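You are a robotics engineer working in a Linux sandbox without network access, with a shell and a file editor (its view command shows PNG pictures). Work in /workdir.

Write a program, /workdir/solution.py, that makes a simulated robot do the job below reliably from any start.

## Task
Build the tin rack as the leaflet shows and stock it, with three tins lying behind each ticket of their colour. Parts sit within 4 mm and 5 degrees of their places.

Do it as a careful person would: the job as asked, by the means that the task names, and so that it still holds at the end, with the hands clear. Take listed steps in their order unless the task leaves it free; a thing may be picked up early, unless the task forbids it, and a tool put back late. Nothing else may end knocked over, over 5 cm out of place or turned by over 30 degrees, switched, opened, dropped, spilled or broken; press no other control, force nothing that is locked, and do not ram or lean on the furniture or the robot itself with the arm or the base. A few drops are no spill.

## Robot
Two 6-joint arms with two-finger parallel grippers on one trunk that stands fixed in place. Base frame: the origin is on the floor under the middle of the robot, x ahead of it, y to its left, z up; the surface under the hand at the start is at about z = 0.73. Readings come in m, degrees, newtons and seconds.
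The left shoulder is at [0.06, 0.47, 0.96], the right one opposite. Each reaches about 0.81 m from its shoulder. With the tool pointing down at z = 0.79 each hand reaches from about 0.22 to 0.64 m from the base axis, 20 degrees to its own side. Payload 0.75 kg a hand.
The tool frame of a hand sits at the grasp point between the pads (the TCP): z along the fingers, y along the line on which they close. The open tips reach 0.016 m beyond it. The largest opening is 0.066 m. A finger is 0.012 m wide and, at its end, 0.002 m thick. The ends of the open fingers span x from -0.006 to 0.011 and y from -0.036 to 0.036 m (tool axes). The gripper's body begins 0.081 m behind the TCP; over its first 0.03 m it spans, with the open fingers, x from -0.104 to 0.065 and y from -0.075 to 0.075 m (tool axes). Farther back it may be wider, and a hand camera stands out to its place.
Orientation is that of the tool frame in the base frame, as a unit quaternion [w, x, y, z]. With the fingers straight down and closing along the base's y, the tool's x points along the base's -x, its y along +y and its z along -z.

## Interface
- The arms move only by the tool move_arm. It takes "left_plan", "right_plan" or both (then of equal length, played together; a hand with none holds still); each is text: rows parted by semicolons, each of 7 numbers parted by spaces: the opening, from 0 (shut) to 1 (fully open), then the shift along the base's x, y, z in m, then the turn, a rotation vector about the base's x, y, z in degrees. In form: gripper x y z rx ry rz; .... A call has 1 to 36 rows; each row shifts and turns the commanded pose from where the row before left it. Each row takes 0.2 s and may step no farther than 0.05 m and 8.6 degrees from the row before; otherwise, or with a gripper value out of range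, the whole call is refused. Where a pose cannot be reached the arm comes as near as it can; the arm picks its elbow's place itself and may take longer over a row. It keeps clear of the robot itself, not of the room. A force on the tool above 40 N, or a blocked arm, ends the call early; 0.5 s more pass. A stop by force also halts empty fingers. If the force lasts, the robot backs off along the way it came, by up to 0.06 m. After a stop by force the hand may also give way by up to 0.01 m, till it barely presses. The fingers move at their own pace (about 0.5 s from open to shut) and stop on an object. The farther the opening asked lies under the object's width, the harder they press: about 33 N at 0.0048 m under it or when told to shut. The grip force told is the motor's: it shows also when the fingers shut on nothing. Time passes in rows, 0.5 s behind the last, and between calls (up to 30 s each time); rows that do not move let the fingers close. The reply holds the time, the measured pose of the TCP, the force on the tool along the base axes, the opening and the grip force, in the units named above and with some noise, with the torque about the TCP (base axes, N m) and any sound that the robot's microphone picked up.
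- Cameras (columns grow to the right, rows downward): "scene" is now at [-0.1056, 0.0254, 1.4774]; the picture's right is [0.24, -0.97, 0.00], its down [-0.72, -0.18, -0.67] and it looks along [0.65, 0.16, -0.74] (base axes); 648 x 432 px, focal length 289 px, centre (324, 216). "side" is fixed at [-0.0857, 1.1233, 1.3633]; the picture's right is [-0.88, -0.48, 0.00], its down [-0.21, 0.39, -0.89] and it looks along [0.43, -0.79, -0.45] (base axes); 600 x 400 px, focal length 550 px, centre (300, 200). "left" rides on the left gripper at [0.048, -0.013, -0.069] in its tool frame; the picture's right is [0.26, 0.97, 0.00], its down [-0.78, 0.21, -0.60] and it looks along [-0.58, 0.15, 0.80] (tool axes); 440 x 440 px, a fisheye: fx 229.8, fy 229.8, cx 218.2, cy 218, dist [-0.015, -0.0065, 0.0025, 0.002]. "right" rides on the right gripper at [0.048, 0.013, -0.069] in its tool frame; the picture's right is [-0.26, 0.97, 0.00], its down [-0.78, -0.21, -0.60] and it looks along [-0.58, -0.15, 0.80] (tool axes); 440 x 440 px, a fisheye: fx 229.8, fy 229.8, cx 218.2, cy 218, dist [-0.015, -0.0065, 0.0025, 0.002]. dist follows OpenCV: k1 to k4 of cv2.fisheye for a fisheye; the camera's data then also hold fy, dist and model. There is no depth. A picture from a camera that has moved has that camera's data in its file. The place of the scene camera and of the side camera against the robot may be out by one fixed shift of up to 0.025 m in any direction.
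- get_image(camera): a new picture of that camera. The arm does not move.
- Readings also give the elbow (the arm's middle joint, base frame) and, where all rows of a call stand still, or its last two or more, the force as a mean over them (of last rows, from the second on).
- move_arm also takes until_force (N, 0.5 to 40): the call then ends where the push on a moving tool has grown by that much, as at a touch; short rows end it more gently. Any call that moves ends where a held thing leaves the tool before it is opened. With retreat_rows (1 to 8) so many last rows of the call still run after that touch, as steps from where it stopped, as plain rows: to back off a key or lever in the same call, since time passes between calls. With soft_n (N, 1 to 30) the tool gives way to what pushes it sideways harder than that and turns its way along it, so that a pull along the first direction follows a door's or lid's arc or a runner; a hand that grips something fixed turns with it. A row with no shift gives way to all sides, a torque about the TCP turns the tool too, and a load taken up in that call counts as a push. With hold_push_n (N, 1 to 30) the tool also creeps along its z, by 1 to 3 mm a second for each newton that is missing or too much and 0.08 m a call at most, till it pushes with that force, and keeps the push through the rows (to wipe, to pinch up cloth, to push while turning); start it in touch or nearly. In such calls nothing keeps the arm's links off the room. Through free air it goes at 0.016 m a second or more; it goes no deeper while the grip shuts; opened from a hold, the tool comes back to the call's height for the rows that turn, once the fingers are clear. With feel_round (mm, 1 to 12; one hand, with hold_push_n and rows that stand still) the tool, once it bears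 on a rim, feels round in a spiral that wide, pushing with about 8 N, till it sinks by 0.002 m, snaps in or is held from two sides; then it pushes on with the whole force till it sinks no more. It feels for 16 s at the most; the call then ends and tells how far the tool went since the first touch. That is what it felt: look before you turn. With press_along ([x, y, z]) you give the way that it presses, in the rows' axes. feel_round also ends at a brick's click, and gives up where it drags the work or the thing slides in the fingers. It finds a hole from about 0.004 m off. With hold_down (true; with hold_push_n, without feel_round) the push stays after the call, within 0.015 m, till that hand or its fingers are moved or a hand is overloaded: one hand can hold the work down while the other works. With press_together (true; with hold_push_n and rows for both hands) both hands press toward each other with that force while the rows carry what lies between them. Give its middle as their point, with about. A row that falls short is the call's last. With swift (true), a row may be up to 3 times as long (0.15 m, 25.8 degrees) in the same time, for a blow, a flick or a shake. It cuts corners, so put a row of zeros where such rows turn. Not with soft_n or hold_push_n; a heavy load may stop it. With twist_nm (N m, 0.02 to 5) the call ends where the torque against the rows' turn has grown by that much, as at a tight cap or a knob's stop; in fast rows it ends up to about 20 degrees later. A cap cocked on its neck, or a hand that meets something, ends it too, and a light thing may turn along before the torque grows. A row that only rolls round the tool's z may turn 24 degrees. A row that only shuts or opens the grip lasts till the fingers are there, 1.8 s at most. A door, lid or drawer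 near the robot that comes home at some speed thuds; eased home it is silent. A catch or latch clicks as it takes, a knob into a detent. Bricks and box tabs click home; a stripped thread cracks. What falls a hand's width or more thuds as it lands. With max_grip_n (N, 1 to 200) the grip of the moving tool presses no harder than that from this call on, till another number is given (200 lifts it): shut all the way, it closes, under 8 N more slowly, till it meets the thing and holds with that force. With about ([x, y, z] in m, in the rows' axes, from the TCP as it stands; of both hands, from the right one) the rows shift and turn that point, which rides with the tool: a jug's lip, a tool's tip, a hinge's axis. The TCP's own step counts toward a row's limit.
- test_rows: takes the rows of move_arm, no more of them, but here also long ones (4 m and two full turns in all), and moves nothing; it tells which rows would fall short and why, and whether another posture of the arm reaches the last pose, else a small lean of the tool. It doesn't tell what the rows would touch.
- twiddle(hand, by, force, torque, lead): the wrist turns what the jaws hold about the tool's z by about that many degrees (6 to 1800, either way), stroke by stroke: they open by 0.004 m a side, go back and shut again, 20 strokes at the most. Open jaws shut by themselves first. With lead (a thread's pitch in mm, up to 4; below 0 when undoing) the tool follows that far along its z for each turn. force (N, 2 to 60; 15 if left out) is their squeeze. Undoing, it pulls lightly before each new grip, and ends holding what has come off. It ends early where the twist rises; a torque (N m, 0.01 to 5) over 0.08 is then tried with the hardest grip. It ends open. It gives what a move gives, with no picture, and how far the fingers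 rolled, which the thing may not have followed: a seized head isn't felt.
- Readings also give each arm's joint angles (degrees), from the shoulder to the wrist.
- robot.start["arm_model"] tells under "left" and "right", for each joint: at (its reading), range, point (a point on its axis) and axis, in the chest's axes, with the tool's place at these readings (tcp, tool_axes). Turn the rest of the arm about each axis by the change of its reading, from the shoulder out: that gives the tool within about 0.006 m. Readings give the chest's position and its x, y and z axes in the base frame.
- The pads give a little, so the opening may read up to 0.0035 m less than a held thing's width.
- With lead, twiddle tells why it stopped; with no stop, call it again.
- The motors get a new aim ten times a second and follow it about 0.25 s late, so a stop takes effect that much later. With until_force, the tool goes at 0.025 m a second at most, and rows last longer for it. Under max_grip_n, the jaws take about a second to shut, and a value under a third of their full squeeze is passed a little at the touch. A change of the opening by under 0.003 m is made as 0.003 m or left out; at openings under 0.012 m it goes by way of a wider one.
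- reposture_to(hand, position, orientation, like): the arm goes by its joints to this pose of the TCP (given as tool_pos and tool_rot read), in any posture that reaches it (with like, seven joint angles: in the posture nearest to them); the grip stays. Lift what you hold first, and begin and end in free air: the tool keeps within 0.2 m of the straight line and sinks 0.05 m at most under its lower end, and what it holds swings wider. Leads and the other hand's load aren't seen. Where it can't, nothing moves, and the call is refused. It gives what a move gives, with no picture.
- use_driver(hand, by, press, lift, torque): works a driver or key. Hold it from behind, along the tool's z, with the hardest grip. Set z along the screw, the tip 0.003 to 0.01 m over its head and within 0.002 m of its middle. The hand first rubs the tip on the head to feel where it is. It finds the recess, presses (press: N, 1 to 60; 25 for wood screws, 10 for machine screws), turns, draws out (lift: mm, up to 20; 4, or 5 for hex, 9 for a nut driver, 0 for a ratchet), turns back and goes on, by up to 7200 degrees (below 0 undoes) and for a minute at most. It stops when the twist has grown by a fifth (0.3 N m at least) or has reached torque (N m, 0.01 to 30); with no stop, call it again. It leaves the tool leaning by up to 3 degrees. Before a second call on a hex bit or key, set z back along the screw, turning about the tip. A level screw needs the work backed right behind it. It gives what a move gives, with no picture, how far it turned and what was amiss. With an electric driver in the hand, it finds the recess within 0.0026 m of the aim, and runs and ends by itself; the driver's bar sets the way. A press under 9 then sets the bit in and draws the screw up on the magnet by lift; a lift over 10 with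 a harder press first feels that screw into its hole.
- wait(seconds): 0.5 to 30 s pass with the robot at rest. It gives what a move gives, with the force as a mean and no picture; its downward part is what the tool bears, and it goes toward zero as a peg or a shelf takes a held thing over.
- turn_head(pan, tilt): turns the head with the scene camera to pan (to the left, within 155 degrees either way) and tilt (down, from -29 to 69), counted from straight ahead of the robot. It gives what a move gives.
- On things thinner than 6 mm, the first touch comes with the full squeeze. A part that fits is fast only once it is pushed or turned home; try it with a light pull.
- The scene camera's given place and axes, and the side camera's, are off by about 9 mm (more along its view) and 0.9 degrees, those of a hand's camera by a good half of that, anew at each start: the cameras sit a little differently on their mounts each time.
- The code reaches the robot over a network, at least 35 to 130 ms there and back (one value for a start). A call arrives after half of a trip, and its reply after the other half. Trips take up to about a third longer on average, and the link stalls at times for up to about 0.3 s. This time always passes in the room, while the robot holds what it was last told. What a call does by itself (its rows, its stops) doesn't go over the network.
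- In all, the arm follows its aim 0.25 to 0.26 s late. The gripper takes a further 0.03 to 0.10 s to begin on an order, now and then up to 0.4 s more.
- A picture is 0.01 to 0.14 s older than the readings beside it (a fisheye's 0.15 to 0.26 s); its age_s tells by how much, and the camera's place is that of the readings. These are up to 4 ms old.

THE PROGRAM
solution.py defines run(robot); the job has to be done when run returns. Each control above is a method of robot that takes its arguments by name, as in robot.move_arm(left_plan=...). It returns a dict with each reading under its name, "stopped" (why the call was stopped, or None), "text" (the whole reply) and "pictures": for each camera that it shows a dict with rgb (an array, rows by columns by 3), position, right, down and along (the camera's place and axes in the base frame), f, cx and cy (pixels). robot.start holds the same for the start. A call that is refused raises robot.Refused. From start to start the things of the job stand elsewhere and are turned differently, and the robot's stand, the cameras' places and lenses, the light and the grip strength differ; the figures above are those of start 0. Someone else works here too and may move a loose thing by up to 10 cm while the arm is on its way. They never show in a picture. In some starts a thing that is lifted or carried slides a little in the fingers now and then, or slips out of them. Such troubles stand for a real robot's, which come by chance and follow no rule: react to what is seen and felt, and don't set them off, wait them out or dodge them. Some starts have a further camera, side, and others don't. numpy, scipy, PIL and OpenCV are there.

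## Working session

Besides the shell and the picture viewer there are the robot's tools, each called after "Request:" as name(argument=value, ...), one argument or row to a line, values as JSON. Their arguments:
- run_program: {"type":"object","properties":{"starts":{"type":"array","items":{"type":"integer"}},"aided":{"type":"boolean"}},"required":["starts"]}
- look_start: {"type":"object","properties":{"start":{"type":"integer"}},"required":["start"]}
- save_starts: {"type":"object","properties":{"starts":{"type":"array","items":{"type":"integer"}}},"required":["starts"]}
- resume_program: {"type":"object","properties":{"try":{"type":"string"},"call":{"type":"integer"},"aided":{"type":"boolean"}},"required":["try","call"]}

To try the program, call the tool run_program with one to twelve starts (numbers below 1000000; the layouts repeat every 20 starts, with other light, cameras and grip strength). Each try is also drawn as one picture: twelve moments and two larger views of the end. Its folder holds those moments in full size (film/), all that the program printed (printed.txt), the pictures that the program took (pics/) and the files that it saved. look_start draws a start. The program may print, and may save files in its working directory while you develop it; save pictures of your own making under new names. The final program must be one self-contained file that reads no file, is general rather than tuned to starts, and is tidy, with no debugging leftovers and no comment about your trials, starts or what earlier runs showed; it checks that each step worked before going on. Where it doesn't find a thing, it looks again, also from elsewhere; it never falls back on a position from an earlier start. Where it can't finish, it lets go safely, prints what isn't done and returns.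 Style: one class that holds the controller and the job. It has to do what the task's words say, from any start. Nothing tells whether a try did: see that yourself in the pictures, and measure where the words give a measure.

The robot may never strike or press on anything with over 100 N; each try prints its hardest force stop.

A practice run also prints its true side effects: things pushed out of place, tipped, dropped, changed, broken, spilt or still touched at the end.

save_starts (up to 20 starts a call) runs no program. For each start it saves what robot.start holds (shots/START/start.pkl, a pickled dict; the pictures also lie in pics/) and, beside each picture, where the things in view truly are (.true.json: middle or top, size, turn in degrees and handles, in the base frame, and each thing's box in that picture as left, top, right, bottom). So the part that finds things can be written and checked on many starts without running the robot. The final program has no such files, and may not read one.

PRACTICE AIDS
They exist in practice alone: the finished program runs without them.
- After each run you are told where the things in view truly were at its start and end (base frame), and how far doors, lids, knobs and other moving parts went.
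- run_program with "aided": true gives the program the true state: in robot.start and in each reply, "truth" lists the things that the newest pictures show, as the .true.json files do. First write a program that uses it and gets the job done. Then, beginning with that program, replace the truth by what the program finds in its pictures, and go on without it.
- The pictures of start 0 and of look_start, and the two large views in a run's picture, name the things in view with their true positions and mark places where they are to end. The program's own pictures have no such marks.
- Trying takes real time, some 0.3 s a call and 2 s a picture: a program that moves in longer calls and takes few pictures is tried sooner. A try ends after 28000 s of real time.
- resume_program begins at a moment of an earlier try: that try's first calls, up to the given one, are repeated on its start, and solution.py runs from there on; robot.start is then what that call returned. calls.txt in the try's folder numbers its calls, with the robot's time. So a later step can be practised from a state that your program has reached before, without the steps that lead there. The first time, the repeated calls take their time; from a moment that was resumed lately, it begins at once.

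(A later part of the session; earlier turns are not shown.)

```bash
cd /workdir; cat src/50_look.py src/65_find.py
```

```text
    # ------------------------------------------------------------ looking

    def take_picture(self, camera):
        picture = self.robot.get_image(camera=camera)["pictures"][camera]
        if camera == "scene":
            self.head = camera_pose(picture)
        return make_view(picture, camera + " camera")

    def screens(self, camera):
        """All that can hide something from a camera."""
        own_lens = camera.replace("camera", "lens")
        pieces = self.thing_pieces() + self.arm_pieces("left") + self.arm_pieces("right")
        screens = solids([piece for piece in pieces if piece[0] != own_lens])
        robot = 8 * MM if camera == "scene camera" else 1.5 * MM
        growth = {"finger": robot, "base": -0.4 * MM, "leaflet": 5 * MM}
        screens.growth = np.array([growth.get(name, 0.6 * MM if name in self.things else 3 * robot)
                                   for name in screens.names])
        return screens

    def in_sight(self, eye, name, points, screens):
        """Which points of a thing, given in the base frame, nothing hides from the eye."""
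        if not len(points):
            return np.zeros(0, bool)
        low, high = np.minimum(points.min(0), eye), np.maximum(points.max(0), eye)
        near = ((screens.low + NEAR / 2 < high) & (screens.high - NEAR / 2 > low)).all(1) | (screens.names == name)
        growth = np.where(screens.names == name, -0.4 * MM, screens.growth)
        return ~hidden(eye, points, screens.planes[near], growth[near])

    def sample(self, view, names, step):
        """The things' visible edge points, and how their pixels move with the filter's states."""
        camera, screens = self.pose(view.camera), self.screens(view.camera)
        to_camera, camera_moves = inv(camera), self.sensitivity(view.camera)
        rows = []
        for number, name in enumerate(names):
            T = self.pose(name)
            points, normals, polarity, groups = edge_samples(view, self.things[name].shape, to_camera @ T, step)
            keep = self.in_sight(camera[:3, 3], name, apply(T, points), screens)
            points = apply(T, points[keep])
            local = apply(to_camera, points)
            pixels = project(view, local)
            slope = np.stack([(project(view, local + 1e-5 * axis) - pixels) / 1e-5 for axis in camera[:3, :3]], -1)
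            motion = np.concatenate([slope, np.cross(points[:, None], slope)], -1)
            rows.append((pixels, normals[keep], polarity[keep], groups[keep] + 1000 * number,
                         np.linalg.norm(local, axis=1), motion @ (self.sensitivity(name) - camera_moves)))
        fields = ("pixels", "normals", "polarity", "groups", "distance", "motion")
        return SimpleNamespace(**{field: np.concatenate(column) for field, column in zip(fields, zip(*rows))})

    def fit_roughly(self, view, names, memory):
        """Searches the likely changes of the estimate for the one that lays most edges on the picture's."""
        change = np.zeros(len(self.covariance))
        found = self.sample(view, names, 9)
        if len(found.pixels) < 6:
            return change
        values, vectors = np.linalg.eigh(self.covariance)
        root = vectors * np.sqrt(np.maximum(values, 0))
        moves = (found.motion @ root).reshape(-1, len(change)) / np.sqrt(len(found.pixels))
        power, modes = np.linalg.eigh(moves.T @ moves)
        blur = min(np.sqrt(power.sum()) / 2.2, 9)
        if blur < 0.6:
            return change
        count = min(10, np.sum(power > 0.1))
        basis, best, scatter = root @ modes[:, -count:], np.zeros(count), np.eye(count) * 1.2
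        for level in [b for b in (8, 5, 3, 2) if b < 1.3 * blur] + [1.2]:
            pick = self.random.permutation(len(found.pixels))[:300]
            maps, directions = edge_maps(view, level), direction_index(found.normals[pick])
            slope, origin = (found.motion[pick] @ basis).reshape(-1, count), best
            for _ in range(3 if level == 1.2 else 2):
                tries = best + self.random.standard_normal((1200, count)) @ scatter.T
                pixels = found.pixels[pick] + ((tries - origin) @ slope.T).reshape(len(tries), -1, 2)
                scores = maps[(directions, *pixel_index(view, pixels))].mean(1) - 0.004 * (tries ** 2).sum(1)
                elite = tries[np.argsort(-scores)[:40]]
                best = elite.mean(0)
                scatter = np.linalg.cholesky(1.5 * np.atleast_2d(np.cov(elite.T)) + 1e-3 * np.eye(count))
            change = basis @ best
            self.correct(memory, change)
            if level > 2:
                found = self.sample(view, names, 9)
                if len(found.pixels) < 6:
                    break
        return change

    def fit_finely(self, view, names, memory, change):
        """An iterated Kalman update by the edges found near the expected ones."""
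        size = len(change)
        for reaches in (((4, 1.8), (3, 1.3)), ((2, 1.0), (2, 0.8), (2, 0.8))):
            found, origin = self.sample(view, names, 5), change
            if not len(found.pixels):
                return change, self.covariance, {name: (0, 0.0) for name in names}
            slope = np.einsum("ni,nij->nj", found.normals, found.motion)
            groups, member = np.unique(found.groups, return_inverse=True)
            members = np.equal.outer(np.arange(len(groups)), member).astype(float)
            shared = members @ (0.25 ** 2 + (0.3 * MM * view.focal / found.distance) ** 2) / members.sum(1)
            for reach, width in reaches:
                pixels = found.pixels + found.motion @ (change - origin)
                offsets, clear = find_edges(view, pixels, found.normals, found.polarity, reach, width)
                weights = 3 * clear / (1 + (offsets / (0.7 * width)) ** 2) ** 2
                rows = np.c_[slope, offsets + slope @ change]
                sums = members @ (rows * weights[:, None])
                normal = (rows.T * weights) @ rows - (sums.T / (members @ weights + 1 / shared)) @ sums
                covariance = np.linalg.solve(np.eye(size) + self.covariance @ normal[:-1, :-1], self.covariance)
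                change = covariance @ normal[:-1, -1]
            self.correct(memory, change)
        hits, owner = (clear > 0) & (abs(offsets) < 0.9), found.groups // 1000
        matches = {name: (int(np.sum(owner == k)), hits[owner == k].sum() / max(np.sum(owner == k), 1))
                   for k, name in enumerate(names)}
        return change, (covariance + covariance.T) / 2, matches

    def fit(self, view, names):
        """Corrects the estimate by those things that match the picture; tells each one's match."""
        memory = self.remember()
        change = self.fit_roughly(view, names, memory)
        change, covariance, matches = self.fit_finely(view, names, memory, change)
        good = [name for name in names if matches[name][0] >= 6 and matches[name][1] >= GOOD_MATCH]
        if good and any(matches[name][0] >= 12 for name in names if name not in good):
            change, covariance, _ = self.fit_finely(view, good, memory, change)
        if sum(matches[name][0] for name in good) >= 12:
            self.covariance = covariance
        else:
            self.correct(memory, 0 * change)
        return matches

    def fit_widely(self, view, name, names, plain, gain):
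        """Fits things; if less than the plain share matches, tries whether a shift of their bearer gains points."""
        hand, before = self.holder(name), self.snapshot()
        leeway = (SLIDE, self.pads_on(hand, name)) if hand else (NUDGE, np.eye(4))
        best, kept = self.fit(view, names), self.snapshot()
        for scale in (3, 8, 8):
            count, share = overall(best)
            if count < 12 or share >= plain:
                break
            self.go_back(before)
            self.loosen(name, scale * leeway[0], leeway[1])
            matches = self.fit(view, names)
            new_count, new_share = overall(matches)
            if (new_share >= max(0.5, share + 0.15) and new_count * new_share >= count * share + gain
                    and self.coloured(view, name) > 0.7):
                best, kept = matches, self.snapshot()
        self.go_back(kept)
        return best

    def read_colours(self, view, name):
        """The share of a tin's or ticket's visible label that has each colour."""
        camera = self.pose(view.camera)
        points = apply(self.pose(name), self.things[name].shape.spots)
        index = pixel_index(view, project(view, apply(inv(camera), points)))
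        keep = view.usable[index] & self.in_sight(camera[:3, 3], name, points, self.screens(view.camera))
        if keep.sum() < 3:
            return dict.fromkeys(LANES, 0.0)
        maps = colour_maps(view.image[index][None, keep], TABLE_WOOD)
        return {colour: float(maps[colour].mean()) for colour in LANES}

    def look(self, camera, *single):
        """Takes a picture and corrects the estimate by it; the named things are fitted one by one."""
        view = self.views[camera] = self.take_picture(camera)
        self.study(view, single)
        return view

    def study(self, view, single=()):
        """Fits the base and each tray with what stands on it, the plainest to see first; notes what is amiss."""
        to_camera = inv(self.pose(view.camera))
        families, sizes = {}, {}
        for name, thing in self.things.items():
            root, T = self.frames[name].parent or name, to_camera @ self.pose(name)
            if name in (*single, "leaflet") or root in HANDS or thing.doubtful or self.things[root].doubtful:
                continue
            if view.dist is None or np.linalg.norm(T[:3, 3]) < 0.48:
                size = len(edge_samples(view, thing.shape, T, 9)[0])
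                if size:
                    families.setdefault(root, []).append(name)
                    sizes[root] = sizes.get(root, 0) + size * (3 if name == "base" else 1)
        view.matches = {}
        for root in sorted(families, key=sizes.get, reverse=True):
            matches = self.fit_widely(view, root, families[root], 0.45, 20)
            view.matches.update(matches)
            self.note_misses(root, matches)
        for name in single:
            view.matches.update(self.fit_widely(view, name, [name], 0.75, 5))
        for name, (count, share) in view.matches.items():
            thing = self.things[name]
            if thing.kind in ("tin", "ticket") and count >= 6 and share >= GOOD_MATCH:
                for colour, amount in self.read_colours(view, name).items():
                    thing.votes[colour] += amount

    def note_misses(self, root, matches):
        """Doubts a whole family, or one of its loose members, that fails to show in two pictures running."""
        loose = {name: match for name, match in matches.items() if name not in (root, *self.seated)}
        total, share = overall(matches)
        for name, (count, share) in {**(loose if share > GOOD_MATCH else {}), root: (total / 3, share)}.items():
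            thing = self.things[name]
            if count >= 25:
                thing.misses = thing.misses + 1 if share < 0.3 else 0
                thing.doubtful = thing.misses >= 2

    def search_table(self, view, members, xs, ys, yaws):
        """The place on the table where a group of (shape, pose) shows its colours best, and how well."""
        camera = self.pose(view.camera)
        ground = np.array(cuboid(np.linspace(0.3, 0.7, 20), np.linspace(-0.4, 0.4, 30), [TABLE]))
        red, green, blue = view.image[pixel_index(view, project(view, apply(inv(camera), ground)))].T
        wooden = (red > 1.05 * green) & (green > 1.1 * blue) & (green > 0.68 * red)
        if wooden.sum() < 30:
            return None, 0.0
        maps = colour_maps(view.image, np.median(np.c_[red, green, blue][wooden], 0))
        screens = solids([("", shape, T) for shape, T in members])
        eye = camera[:3, 3] - (np.mean(xs), np.mean(ys), TABLE)
        patches = {}
        for shape, T in members:
            points = apply(T, shape.spots)
            covered = hidden(eye, points, screens.planes, np.full(len(screens.planes), -0.4 * MM))
            for point, colour in zip(points[~covered], np.array(shape.colours)[~covered]):
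                patches.setdefault((id(shape), colour), []).append(point)
        places = np.array(cuboid(xs, ys, [TABLE]))
        best = (None, 0.0)
        for yaw in yaws:
            shares = {}
            for key, points in patches.items():
                turned = apply(turn(2, yaw * DEG), points[::len(points) // 48 + 1])
                index = pixel_index(view, project(view, apply(inv(camera), places[:, None] + turned)))
                shares[key] = (maps[key[1]] * view.usable)[index].mean(1) + 0.1
            bounded = (shares.pop((id(members[0][0]), "not teal"), 1.1) - 0.1) ** 1.5
            weights = [min(len(patches[key]), 48) for key in shares]
            scores = (np.exp(np.average(np.log([*shares.values()]), 0, weights)) - 0.1) * bounded
            if scores.max() > best[1]:
                best = (shift(*places[scores.argmax()]) @ turn(2, yaw * DEG), scores.max())
        return best

    def find_on_table(self, view, name):
        """Searches the table for the base, a tray with what it holds, or the leaflet behind the base."""
        members = [(SHAPES[name], np.eye(4))] + [(SHAPES[kind], T) for kind, T in KIT.get(name, ())]
        xs = np.arange(0.33, 0.72, 0.015)
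        if name == "leaflet":
            xs = self.pose("base")[0, 3] + np.arange(0.13, 0.4, 0.015)
        close = np.arange(-0.018, 0.019, 0.004)
        best = (None, 0.0)
        for ys in np.split(np.arange(-40, 40) * 0.015, 4):
            T, score = self.search_table(view, members, xs, ys, range(-24, 25, 8))
            if score > 0.2:
                yaws = np.arctan2(T[1, 0], T[0, 0]) / DEG + np.arange(-8, 9, 2)
                best = max(best, self.search_table(view, members, T[0, 3] + close, T[1, 3] + close, yaws),
                           key=lambda found: found[1])
        return best

    def tie_to_scene_camera(self, name):
        """Gives a thing found in the scene picture that camera's error, along its line of sight."""
        T, eye = self.pose(name), self.pose("scene camera")[:3, 3]
        ray = T[:3, 3] - eye
        onto_table = np.eye(3) - np.outer(ray / ray[2], (0, 0, 1))
        moves = (adjoint(shift(*-T[:3, 3])) @ self.sensitivity("scene camera"))[:3]
        F, start = np.eye(len(self.covariance)), self.frames[name].index.start
        F[start:start + 3] += T[:3, :3].T @ onto_table @ moves
        self.covariance = F @ self.covariance @ F.T

    def find_kit(self):
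        """Finds the base, the trays and the leaflet with the scene camera, turning the head if need be."""
        for head in (None, (0, 50), (20, 45), (-20, 45)):
            if head:
                self.take_reply(self.robot.turn_head(pan=head[0], tilt=head[1]))
            view = self.take_picture("scene")
            for name in ("base", *KIT, "leaflet"):
                if name in self.things or (name != "base" and "base" not in self.things):
                    continue
                T, score = self.find_on_table(view, name)
                if score > 0.35:
                    self.add_thing(name, name, None, T, spread((5, 5, 0.2), (0.03, 0.03, 1.5)))
                    self.tie_to_scene_camera(name)
                    for kind, local in KIT.get(name, ()):
                        self.add_thing(f"{kind} {len(self.things)}", kind, name, local,
                                       spread((1.0, 0.6, 0.3), (0.3, 0.2, 0.5)))
            if all(name in self.things for name in ("base", *KIT, "leaflet")):
                self.study(view)
                return
        if not all(name in self.things for name in ("base", *KIT)):
            raise RuntimeError("the base or a tray is not to be seen")

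    # ------------------------------------------------------------ finding a thing again

    def unexplained(self, view, name):
        """The picture's edge maps without the edges of the other things and of the arms."""
        to_camera, known = inv(self.pose(view.camera)), np.zeros(view.usable.shape, np.uint8)
        others = [other for other in self.things if other not in self.family(name) and not self.things[other].doubtful]
        known[pixel_index(view, self.sample(view, others, 1.5).pixels)] = 1
        for piece in self.arm_pieces("left") + self.arm_pieces("right"):
            points = apply(to_camera, skin([piece]))
            points = points[unit(points)[:, 2] > 0.2]
            if len(points) > 2 and piece[0] != view.camera.replace("camera", "lens"):
                cv2.fillConvexPoly(known, cv2.convexHull(project(view, points).astype(np.int32)), 1)
        free = cv2.dilate(known, np.ones((5, 5), np.uint8)) == 0
        return edge_maps(SimpleNamespace(image=view.image, usable=view.usable & free, maps={}), 3)

    def likeness(self, view, name):
        """How well each pixel has a part's colour; labels count double, to make up for lids and lettering."""
        maps, kind = colour_maps(view.image, TABLE_WOOD), self.things[name].kind
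        if kind in ("tin", "ticket"):
            return 2 * cv2.morphologyEx(maps[self.colour(name)], cv2.MORPH_CLOSE, np.ones((5, 5), np.uint8))
        return 1 - np.maximum(maps["teal"], maps["label"]) * hasattr(SHAPES[kind], "pads")

    def coloured(self, view, name):
        """How far a thing's outline in the picture is filled with its colour."""
        pixels = self.sample(view, [name], 5).pixels
        return filling(view, self.likeness(view, name), pixels) if len(pixels) else 0.0

    def lettering(self, view, name):
        """How much paler a ticket's upper half, which bears its word, is than its lower half."""
        points = np.array([cuboid(range(-14, 15, 2), [0], zs) for zs in ((24, 26, 28), (8, 10, 12))]) * MM
        pixels = project(view, apply(inv(self.pose(view.camera)) @ self.pose(name), points))
        colours = view.image[pixel_index(view, pixels)] + 1
        upper, lower = (colours.min(-1) / colours.max(-1)).mean(1)
        return upper - lower

    def resting_places(self, name, around):
        """The poses in which a thing may lie near a point, tile by tile, each with the shifts that cover its tile."""
        shape, ground = self.things[name].shape, solids(self.thing_pieces(self.family(name)))
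        steps, levels = np.arange(-48, 49, 6) * MM, np.arange(1, 100, 2) * MM
        for x, y in product((-0.1, 0, 0.1), repeat=2):
            places = np.array(cuboid(around[0] + x + steps, around[1] + y + steps, [TABLE]))
            inside = clearance(places[:, None, None] + np.outer(levels, (0, 0, 1))[:, None], ground) < 0
            places[:, 2] += (inside * levels).max(1)
            centre = np.median(places, 0)
            for rest, yaw in product(shape.rests, shape.yaws):
                yield shift(*centre) @ turn(2, yaw * DEG) @ rest, places - centre

    def sightings(self, view, name, places):
        """Those of the places at which a thing would best account for the picture's unexplained edges."""
        maps, to_camera = self.unexplained(view, name), inv(self.pose(view.camera))
        members = [("", self.things[part].shape, inv(self.pose(name)) @ self.pose(part)) for part in self.family(name)]
        body, likeness, found, best = solids(members).planes, self.likeness(view, name), [], []
        for T, shifts in places:
            samples = [edge_samples(view, shape, to_camera @ T @ local, 8) for _, shape, local in members]
            points = np.vstack([apply(member[2], edges[0]) for member, edges in zip(members, samples)])
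            shown = ~hidden(inv(to_camera @ T)[:3, 3], points, body, np.full(len(body), -0.4 * MM))
            if shown.sum() >= 8:
                directions = direction_index(np.vstack([edges[1] for edges in samples])[shown])
                pixels = project(view, apply(to_camera, apply(T, points[shown]) + shifts[:, None]))
                scores = (maps[(directions, *pixel_index(view, pixels))] - 0.2).sum(1) / np.sqrt(shown.sum())
                scores *= filling(view, likeness, pixels)
                found.append((scores.max(), shift(*shifts[scores.argmax()]) @ T))
        for _, T in sorted(found, key=lambda sighting: -sighting[0]):
            if len(best) < 16 and not any(alike(T, other, 12, 12) for other in best):
                best.append(T)
        return best

    def plausible(self, name):
        """Whether a thing, as estimated, is neither sunk in the table nor in a part whose place is sure."""
        points = apply(self.pose(name), self.things[name].shape.skin)
        unsure = [other for other, thing in self.things.items() if thing.doubtful or not hasattr(thing.shape, "pads")]
        parts = self.thing_pieces(unsure + self.family(name)) + [("table", ROOM, np.eye(4))]
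        return clearance(points, solids(parts)) > -7 * MM

    def evidence(self, view, name):
        """Fits a thing with all that stands on it; tells by how many edge points that beats a chance match."""
        count, share = overall(self.fit(view, self.family(name)))
        share *= self.coloured(view, name)
        if self.things[name].kind == "ticket":
            share += 0.4 * self.lettering(view, name)
        leaning = 0.15 < abs(self.pose(name)[2, 1]) < 0.97
        return count * (share - 0.58) * (1 - 0.3 * leaning) if self.plausible(name) else -1e3

    def best_fit(self, view, name, poses):
        """The evidence for the best fit that starts from one of the poses, and the estimate after it."""
        before, shape, fits = self.snapshot(), self.things[name].shape, []
        leeway = spread(4, (8, 4, 4)) if hasattr(shape, "pads") else spread((5, 5, 0.2), (0.03, 0.03, 2))
        for T in poses:
            self.assume(name, inv(self.pose(self.frames[name].parent)) @ T, leeway, pivot=shift(*shape.middle))
            fits.append((self.evidence(view, name), self.snapshot()))
            self.go_back(before)
        return max(fits, key=lambda fit: fit[0])

    def find_in_hand(self, view, name):
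        """Tries whether a held thing has swung round between the pads."""
        pads, before = self.pads_on(self.holder(name), name), self.snapshot()
        fits = [(4, before)]
        for angle in np.arange(-120, 121, 10) * DEG:
            self.assume(name, self.frames[name].local @ pads @ turn(1, angle) @ inv(pads),
                        spread((6, 0, 6), (0, 5, 0)), (0, 2, 4), pads)
            count, share = self.fit(view, [name])[name]
            fits.append((count * (share * self.coloured(view, name) - 0.55), self.snapshot()))
            self.go_back(before)
        self.go_back(max(fits, key=lambda fit: fit[0])[1])

    def look_down_at(self, point, turn_by, elevation, distance):
        """A picture of a point on the table by the nearest free hand that gets there, or None."""
        free = [hand for hand in HANDS if not self.arms[hand].held]
        for hand in sorted(free, key=lambda hand: abs(self.arms[hand].shoulder[1] - point[1])):
            way = point - self.arms[hand].shoulder
            azimuth = np.arctan2(way[1], way[0]) / DEG + turn_by
            wishes = [(azimuth + swing, elevation + tilt, distance + back, 12) for tilt in (0, -12, 12, -25)
                      for back in (0, 0.05, -0.04) for swing in (0, -20, 20)]
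            if OTHER[hand] in free and np.linalg.norm((self.pose(OTHER[hand])[:3, 3] - point)[:2]) < 0.25:
                self.park(OTHER[hand])
            if self.visit(hand, point, wishes):
                return self.look(hand)
        return None

    def find_again(self, name, *guesses):
        """Searches from where a thing was outwards, until two views agree on its pose; tells whether they did."""
        thing, guesses = self.things[name], [self.pose(name), *guesses]
        thing.searches += 1
        places = [apply(T, thing.shape.middle) * (1, 1, 0) + (0, 0, TABLE + 0.02) for T in guesses]
        grid = np.array(cuboid((0.36, 0.58), np.arange(-0.55, 0.56, 0.22), [TABLE + 0.02]))
        for around in places + sorted(grid, key=lambda point: np.linalg.norm(point - places[0])):
            sighted, blanks = False, 0
            for turn_by, elevation in ((0, 65), (45, 50), (-45, 50), (0, 40), (25, 75), (-25, 60)):
                distance = 0.19 if sighted and thing.kind in ("tin", "ticket") else 0.26
                view = blanks < 2 + sighted and self.look_down_at(around, turn_by, elevation, distance)
                if not view:
                    continue
                poses = guesses + self.sightings(view, name, self.resting_places(name, around))
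                best, estimate = self.best_fit(view, name, poses)
                before, earlier = self.snapshot(), self.pose(name)
                agreed = sighted and self.evidence(view, name) > max(0.75 * best, 2)
                if not agreed:
                    self.go_back(estimate if best >= 2 else before)
                    agreed = sighted and best >= 2 and alike(earlier, self.pose(name), 8, 8)
                if agreed:
                    thing.doubtful, thing.misses = False, 0
                    return True
                if best >= 2:
                    sighted, around = True, self.middle(name)
                blanks += best < 2
        return False
```

```bash
cd /workdir; cat src/60_motion.py src/70_plan.py
```

```text
    # ------------------------------------------------------------ moving

    def solve(self, hand, tool):
        """The true joint angles that put the tool at a pose."""
        return inverse(self.arms[hand].shoulder, tool @ inv(self.frames[hand].local))[0]

    def strain(self, hand, joints):
        """A cost for coming near the joints' limits; infinite beyond them."""
        angles = joints - self.arms[hand].error
        room = np.minimum(angles - JOINT_LOW, JOINT_HIGH - angles) / DEG
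        room[..., 2] = np.minimum(room[..., 2], joints[..., 2] / DEG - 20)
        cost = (np.maximum(1 - room / (10, 5, 20, 30, 20, 25), 0) ** 2).sum(-1)
        cost += 2 * np.maximum(1 - room[..., 2] / 8, 0) ** 2
        return np.where(room.min(-1) > 0, cost, np.inf)

    def lag_causes(self, hand, angles, direction):
        """For each joint, the size of each of the causes that make it trail its command."""
        arm, load = self.arms[hand], np.zeros(6)
        if arm.held:
            shape = self.things[arm.held].shape
            middle = apply(self.frames[arm.held].local, shape.middle)
            load = shape.weight * rise(arm.shoulder, angles, middle)
        lever = rise(arm.shoulder, angles, (0, 0, -0.11))
        return np.c_[np.ones(6), lever, load, direction, direction * abs(lever)]

    def command(self, hand, angles, direction):
        """The pose to ask for so that joints which turn in these directions get to the angles."""
        arm = self.arms[hand]
        return forward(arm.shoulder, angles + np.sum(arm.lag * self.lag_causes(hand, angles, direction), 1))

    def learn_lag(self, hand, causes, miss, trusted):
        """A step of recursive least squares for the trusted joints."""
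        arm = self.arms[hand]
        gain = np.einsum("jab,jb->ja", arm.lag_doubt, causes) * trusted[:, None]
        total = np.sum(gain * causes, 1, keepdims=True) + STICK_SLIP ** 2
        arm.lag = arm.lag + gain / total * np.clip(miss, -DEG, DEG)[:, None]
        arm.lag_doubt = arm.lag_doubt - gain[:, None] * (gain / total)[:, :, None] + np.diag(LAG_DOUBT ** 2) / 300

    def set_aim(self, hand, *tools):
        """Goes by the robot's own means to the first pose that it accepts, so that the commanded pose is known."""
        arm = self.arms[hand]
        for tool in tools:
            quaternion = np.roll(Rotation.from_matrix(tool[:3, :3]).as_quat(), 1)
            posture = np.insert(inverse(arm.shoulder, tool)[0] * arm.signs / DEG, 2, 0)
            try:
                self.take_reply(self.robot.reposture_to(hand=hand, position=tool[:3, 3].tolist(),
                                                        orientation=quaternion.tolist(), like=posture.tolist()))
            except self.robot.Refused:
                continue
            arm.aim = tool
            return
        arm.aim = self.read_pose(hand)

    def regain_aim(self, hand):
        """After a move that ended early, commands the arm to where it is, or else a little higher."""
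        arm = self.arms[hand]
        self.set_aim(hand, *(self.command(hand, arm.angles - (0, up * DEG, 0, 0, 0, 0), np.zeros(6)) for up in (0, 3, 10)))

    def send(self, hand, aims):
        """Sends commanded poses as rows, rounded as the robot rounds them; tells whether all of them ran."""
        arm, rows, ends, units = self.arms[hand], [], [], spread(1000, 1)
        for aim in aims:
            step = difference(arm.aim, aim) / units
            for left in range(int(max(np.linalg.norm(step[:3]) / 0.049, np.linalg.norm(step[3:]) / 8.5)) + 1, 0, -1):
                step = difference(arm.aim, aim) / units / left
                step = np.r_[step[:3].round(4), step[3:].round(2)]
                rows.append(" ".join(f"{value:.4f}" for value in (arm.opening / FULL_GAP, *step)))
                arm.aim = moved(arm.aim, step * units)
                ends.append(arm.aim)
        for first in range(0, len(rows), 36):
            self.take_reply(self.robot.move_arm(**{hand + "_plan": ";".join(rows[first:first + 36])}))
            if self.reply["stopped"] or not alike(ends[first:first + 36][-1], self.read_pose(hand), 45, 9):
                self.regain_aim(hand)
                return False
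        return True

    def drive(self, hand, path, pace=1.0, touching=False):
        """Follows a path of true joint angles, leading each joint by what it will trail."""
        arm = self.arms[hand]
        path = np.vstack([self.joints(hand), *path]) - arm.error
        tools = forward(arm.shoulder, path)
        steps = np.array([difference(a, b) for a, b in zip(tools, tools[1:])])
        effort = np.max([np.linalg.norm(steps[:, :3], axis=1) / 0.036, np.linalg.norm(steps[:, 3:], axis=1) / (7 * DEG),
                         abs(np.diff(path, axis=0)).max(1) / (7 * DEG)], axis=0) / pace
        effort = np.r_[0, np.cumsum(effort + 1e-6)]
        speeds = np.r_[0.5, np.ones(int(effort[-1])), 0.55, 0.25]
        marks = np.cumsum(speeds) / speeds.sum() * effort[-1]
        goals = np.stack([np.interp(marks, effort, path[:, j]) for j in range(6)], 1)
        aims, reached, run = [], path[0], np.zeros(6)
        for goal in goals:
            moving = abs(goal - reached) > 0.1 * DEG
            run = np.where(moving, goal - reached + run * (run * (goal - reached) > 0), run)
            reached = np.where(moving, goal, reached)
            aims.append(self.command(hand, goal, np.sign(run)))
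        if not self.send(hand, aims + aims[-1:]):
            return False
        miss = goals[-1] - arm.angles
        if abs(miss).max() > 3 * DEG and not alike(tools[-1], forward(arm.shoulder, arm.angles), 6, 2):
            self.regain_aim(hand)
            return False
        if not touching:
            self.learn_lag(hand, self.lag_causes(hand, goals[-1], np.sign(run)), miss, abs(run) > 0.5 * DEG)
        return True

    def line(self, hand, start, *poses):
        """The joint angles along straight lines from a start through the poses."""
        path = []
        for before, after in zip((start, *poses), poses):
            count = int(np.linalg.norm(difference(before, after) / spread(6, 3))) + 1
            path += [self.solve(hand, blend(before, after, k / count)) for k in range(1, count + 1)]
        return path

    def glide(self, hand, *poses, pace=0.6, touching=False):
        return self.drive(hand, self.line(hand, self.pose(hand), *poses), pace, touching)

    def press(self, hand, tool, *onward):
        """Goes to a pose and on through others, pushing straight down: each joint is asked beyond by what it gives."""
        arm = self.arms[hand]
        path = self.line(hand, self.pose(hand), tool)
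        lever = rise(arm.shoulder, path[-1], PAD)
        push = -PUSH * LAG[:, 2] * lever / (LAG[:, 2] @ lever ** 2)
        path += [joints + push for joints in path[-1:] + self.line(hand, tool, *onward)]
        return self.drive(hand, path, 0.06 if onward else 0.2, touching=True)

    def grip(self, hand, gap):
        self.arms[hand].opening = min(gap, FULL_GAP)
        self.send(hand, [self.arms[hand].aim])

    def obstacles(self, hand, without=(), other_arm=True):
        pieces = self.thing_pieces((self.arms[hand].held, *without)) + [("room", ROOM, np.eye(4))]
        return solids(pieces + (self.arm_pieces(OTHER[hand]) if other_arm else []))

    def moving_skin(self, hand, gap):
        """The points of a hand and of what it holds, in the tool's frame."""
        pieces, held = self.hand_pieces(hand, np.eye(4), gap), self.arms[hand].held
        if held:
            pieces.append((held, self.things[held].shape, self.frames[held].local))
        return skin(pieces)

    def room_at(self, hand, joints, points, obstacles):
        frames = links(self.arms[hand].shoulder, joints)
        return min(clearance(apply(frames[5], points), obstacles),
                   clearance(apply(frames[2], FOREARM_LINK.skin), obstacles))

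    def find_path(self, hand, goal):
        """Joint angles from here to the goal that keep clear of everything, or None."""
        arm, start = self.arms[hand], self.joints(hand)
        points, obstacles = self.moving_skin(hand, max(arm.gap, arm.opening)), self.obstacles(hand)
        low, high = (f([start, goal, limit + arm.error], 0) for f, limit in ((np.min, JOINT_LOW), (np.max, JOINT_HIGH)))
        known = {}

        def room(q):
            if q.tobytes() not in known:
                reachable = np.allclose(q, np.clip(q, low, high), atol=0.1 * DEG)
                known[q.tobytes()] = self.room_at(hand, q, points, obstacles) if reachable else -np.inf
            return known[q.tobytes()]

        def between(a, b):
            count = int(abs((b - a) * (2, 2, 1.5, 1, 1, 1)).max() / (5 * DEG)) + 1
            return [a + (b - a) * k / count for k in range(1, count)] + [b]

        def ways_out(end):
            """Poses above or behind an end, reached without coming nearer to anything."""
            tool = forward(arm.shoulder, end)
            poses = [raised(tool, up) @ shift(z=-back)
                     for up, back in ((0.04, 0), (0.065, 0), (0.09, 0), (0, 0.05), (0.05, 0.08))]
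            ways = [inverse(arm.shoulder, T)[0] for T in poses] + [
                end + np.array([0, -a, b, 0, a - b, 0]) * DEG for a, b in ((8, 0), (16, 4), (28, 14), (45, 35))]
            least = min(22 * MM, room(end) - 2.5 * MM)
            return [end] + [q for q in ways if all(room(via) > least for via in between(end, q))]

        def free(route):
            """Between its ways out, a route gains room as it leaves either of them."""
            vias = [q for a, b in zip(route[1:-2], route[2:-1]) for q in between(a, b)]
            return all(room(vias[k]) > min(22 * MM, *(room(end) - 1.5 * MM + 0.06 * np.linalg.norm(vias[k] - end)
                                                      for end in (route[1], route[-2])))
                       for k in self.random.permutation(len(vias)))

        def effort(route):
            """Short routes come first, and low ones for a load."""
            length = np.linalg.norm(np.diff(route, axis=0) * (2, 2, 2, 1, 1, 0.6), axis=1).sum()
            vias = np.linspace(route[1:-2], route[2:-1], 4)
            return length + 15 * forward(arm.shoulder, vias)[..., 2, 3].max() if arm.held else length

        routes = [(start, a, b, goal) for a, b in product(ways_out(start), ways_out(goal))]
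        for k in self.random.integers(len(routes), size=150):
            middle = (start + goal) / 2 + ((0, -15, 5, 0, 0, 0) + self.random.standard_normal(6) * 18) * DEG
            routes.append((start, routes[k][1], middle, routes[k][2], goal))
        route = next(filter(free, sorted(routes, key=effort)), None)
        return route and [q for a, b in zip(route, route[1:]) for q in between(a, b)]

    def travel(self, hand, tool, opening=None, make_way=True):
        """Goes to a pose round all obstacles; the other hand makes way if it is free to."""
        arm, other = self.arms[hand], OTHER[hand]
        if opening is not None:
            arm.opening = opening
        goal = self.solve(hand, tool)
        may_park = make_way and not self.arms[other].held
        if may_park and self.room_at(hand, goal, self.moving_skin(hand, arm.opening),
                                     solids(self.arm_pieces(other))) < NEAR:
            self.park(other)
        path = self.find_path(hand, goal)
        if path is None and may_park and self.park(other):
            path = self.find_path(hand, goal)
        return path is not None and self.drive(hand, path, 0.85 if arm.held else 1.0)

    def rest_pose(self, hand):
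        side = np.sign(self.arms[hand].shoulder[1])
        return hand_pose((0.36, 0.52 * side, 1.02), 10 * side)

    def park(self, hand):
        tool = self.rest_pose(hand)
        return alike(tool, self.pose(hand), 30, 10) or self.travel(hand, tool, make_way=False)

    def viewpoint(self, hand, target, azimuth, elevation, distance, aim):
        """The tool pose whose camera sees a point from that way, `aim` degrees off the fingers' line."""
        R = hand_pose((0, 0, 0), azimuth, 90 - elevation - aim)
        sight = R[:3, :3] @ (-np.sin(aim * DEG), 0, np.cos(aim * DEG))
        return shift(*(target - distance * sight - R[:3, :3] @ self.arms[hand].mount[:3, 3])) @ R

    def visit(self, hand, target, wishes, make_way=True):
        """Takes the camera to the first of the wished (azimuth, elevation, distance, aim) that it can reach."""
        points, obstacles = self.moving_skin(hand, FULL_GAP), self.obstacles(hand, other_arm=not make_way)
        for wish in wishes:
            tool = self.viewpoint(hand, target, *wish)
            joints = self.solve(hand, tool)
            if (self.strain(hand, joints) < 0.6 and self.room_at(hand, joints, points, obstacles) >= NEAR
                    and self.travel(hand, tool, FULL_GAP, make_way)):
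                return True
        return False

    def view_from(self, hand, name, azimuth, elevation, distance):
        """Looks at a thing from about this way, if the hand gets there; the right hand mirrors the azimuth."""
        side = np.sign(self.arms[hand].shoulder[1])
        wishes = [(side * (azimuth + swing), elevation + tilt, distance + back, 22)
                  for back in (0, 0.04, 0.08) for tilt in (0, -10, 10) for swing in (0, -15, 15, -30, 30)]
        return self.visit(hand, self.pose(name)[:3, 3], wishes) and self.look(hand)

    def survey(self):
        """Finds everything, then lets each hand look at the base and its tray from several sides."""
        for hand in HANDS:
            self.set_aim(hand, self.rest_pose(hand))
        self.find_kit()
        for hand in HANDS:
            tray = max(KIT, key=lambda name: self.arms[hand].shoulder[1] * self.pose(name)[1, 3])
            for wish in (("base", -45, 55, 0.3), ("base", -100, 45, 0.24), ("base", 0, 45, 0.24),
                         (tray, -5, 50, 0.27), (tray, 70, 65, 0.27)):
                self.view_from(hand, *wish)

    # ------------------------------------------------------------ planning

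    def rate(self, hand, name, ways, grasps, height, opening):
        """The cost of each grasp of a thing, by the best of the (pose, roll, cost) ways; and that way's number."""
        poses, rolls, costs = map(np.array, zip(*ways))
        tools = poses[:, None] @ rolled(grasps[None], rolls[:, None])
        stations = (tools, approach(tools), raised(tools, height))
        costs = costs[:, None] + np.max([self.strain(hand, self.solve(hand, T)) for T in stations], 0)
        obstacles = self.obstacles(hand, (name,), other_arm=False)
        halves, slack = np.broadcast_to(opening / 2, len(grasps)), 2.5 * MM * (len(grasps) == 1)
        fingers = np.hstack([apply(shift(y=side * halves), finger.skin) for side, finger in FINGERS.items()])
        body = np.tile(skin(self.hand_pieces(hand, np.eye(4), 0)[2:]), (len(grasps), 1, 1))
        parts = ((fingers, 1.5 * MM - slack, 5 * MM), (body, 6 * MM - slack, 18 * MM))
        best, choice = np.full(len(grasps), np.inf), np.zeros(len(grasps), int)
        columns = np.arange(len(grasps))
        for rows in np.argsort(costs, 0):
            total = costs[rows, columns]
            for points, least, ample in parts:
                tried = total < best
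                if tried.any():
                    room = clearance(apply(tools[rows, columns][tried], points[tried]), obstacles)
                    total[tried] += np.where(room > least, np.maximum((ample - room) / (ample - least), 0) ** 2, np.inf)
            choice, best = np.where(total < best, rows, choice), np.minimum(total, best)
        return best, choice

    def pick_ways(self, name):
        return [(self.pose(name), roll, cost) for roll, cost in self.things[name].shape.rolls.items()]

    def pick_costs(self, hand, name):
        shape, grasps = self.things[name].shape, self.grasps[self.things[name].kind]
        costs, choice = self.rate(hand, name, self.pick_ways(name), grasps.poses, shape.lift * MM,
                                  opened(grasps.widths))
        return costs + grasps.costs, choice

    def pick_cost(self, name):
        return min(self.pick_costs(hand, name)[0].min() for hand in HANDS)

    def place_ways(self, name, seat):
        """A part has one pose in the rack; a tin is let go a little behind its place, turned any way."""
        T = self.pose("base") @ seat
        if self.things[name].kind != "tin":
            return [(T, 0, 0.0)]
        return [(T @ at(0, back, ramp_top(back) - ramp_top(0) + height) @ turn(0, roll * DEG), 0,
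                 cost + height / 12 + abs(back - 20) / 30)
                for back in (-4, 4, 12, 20, 28) for height in (2, 8, 16, 24)
                for roll, cost in SHAPES["tin"].rolls.items() if roll >= -10]

    def place_costs(self, hand, name, seat, grasps):
        shape = self.things[name].shape
        costs, choice = self.rate(hand, name, self.place_ways(name, seat), grasps, (shape.ledges[0] + 30) * MM,
                                  shape.width * MM + RELEASE)
        return np.where(edgewise(grasps), np.inf, costs), choice

    def costs_to_go(self, name, seat, handovers):
        """For each hand and grasp, the cost of getting the thing into its seat with so many handovers at most."""
        grasps = self.grasps[self.things[name].kind]
        costs = {hand: self.place_costs(hand, name, seat, grasps.poses)[0] + grasps.costs for hand in HANDS}
        for _ in range(handovers):
            costs = {hand: np.minimum(costs[hand], HANDOVER + np.where(grasps.apart, costs[OTHER[hand]] + grasps.costs,
                                                                       np.inf).min(1)) for hand in HANDS}
        return costs

    def whole_cost(self, name, seat):
        onward = self.costs_to_go(name, seat, 2)
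        return min((self.pick_costs(hand, name)[0] + onward[hand]).min() for hand in HANDS)

    def best_move(self, name, moves, cost):
        """The (x, y, yaw) move that keeps a thing clear of the others and, with its effort, makes a cost least."""
        frame, start, shape = self.frames[name], self.frames[name].local, self.things[name].shape
        others = solids(self.thing_pieces(self.family(name)) + [("rim", TRAY_RIM, self.pose(tray)) for tray in KIT])
        rated = [(cost(), None)]
        for x, y, yaw in moves:
            frame.local = start @ at(x, y, 0, yaw)
            if clearance(apply(raised(self.pose(name), 14 * MM), shape.skin), others) > 12 * MM:
                rated.append((cost() + 1 + np.linalg.norm((x / 60, y / 40, yaw / 12)), at(x, y, 0, yaw)))
        frame.local = start
        return min(rated, key=lambda move: move[0])[1]

    def match_up(self, names, seats):
        """The cheapest pairing of like things with seats, as (cost, name, seat), the cheapest to pick first."""
        picks = [{hand: self.pick_costs(hand, name)[0] for hand in HANDS} for name in names]
        onward = [self.costs_to_go(names[0], seat, 2) for seat in seats]
        costs = np.array([[min(1e3, *((pick[hand] + rest[hand]).min() for hand in HANDS)) for rest in onward]
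                          for pick in picks])
        pairs = sorted(zip(*linear_sum_assignment(costs)), key=lambda pair: min(map(np.min, picks[pair[0]].values())))
        return [(costs[i, j], names[i], j) for i, j in pairs]

    def meetings(self, giver, grasp, width):
        """Poses of the held thing at which the other hand can take it by a grasp, the easiest first."""
        taker, name = OTHER[giver], self.arms[giver].held
        own = inv(self.frames[name].local)
        poses = shift(*self.random.uniform((0.32, -0.12, 0.88), (0.48, 0.12, 1.02), (20000, 3)).T)
        poses[:, :3, :3] = Rotation.from_quat(self.random.standard_normal((len(poses), 4))).as_matrix()
        costs = 3 * poses[:, 2, 3]
        for hand, G in ((giver, own), (taker, grasp)):
            joints = self.solve(hand, poses @ G)
            costs += self.strain(hand, joints) + self.strain(hand, self.solve(hand, poses @ G @ shift(z=-BACK_OFF)))
            costs += 0.4 * (poses @ G)[:, 2, 2] + 0.04 * ((joints - self.joints(hand)) ** 2).sum(1)
        openings = {giver: opened(self.arms[giver].width), taker: opened(width)}
        room = self.obstacles(giver, other_arm=False)
        for k in np.argsort(costs)[:min(25, np.isfinite(costs).sum())]:
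            giving, taking = ([self.arm_pieces(hand, self.solve(hand, poses[k] @ G @ shift(z=-back)), openings[hand])
                               for back in (0, BACK_OFF)] for hand, G in ((giver, own), (taker, grasp)))
            points = skin([piece for pieces in giving + taking for piece in pieces[:5]]
                          + [(name, self.things[name].shape, poses[k])])
            if (clearance(points, room) >= NEAR and clearance(skin(sum(giving, [])), solids(sum(taking, []))) > 3 * MM
                    and clearance(skin(giving[0][4:]), solids(taking[0][4:])) >= NEAR):
                yield poses[k]
```

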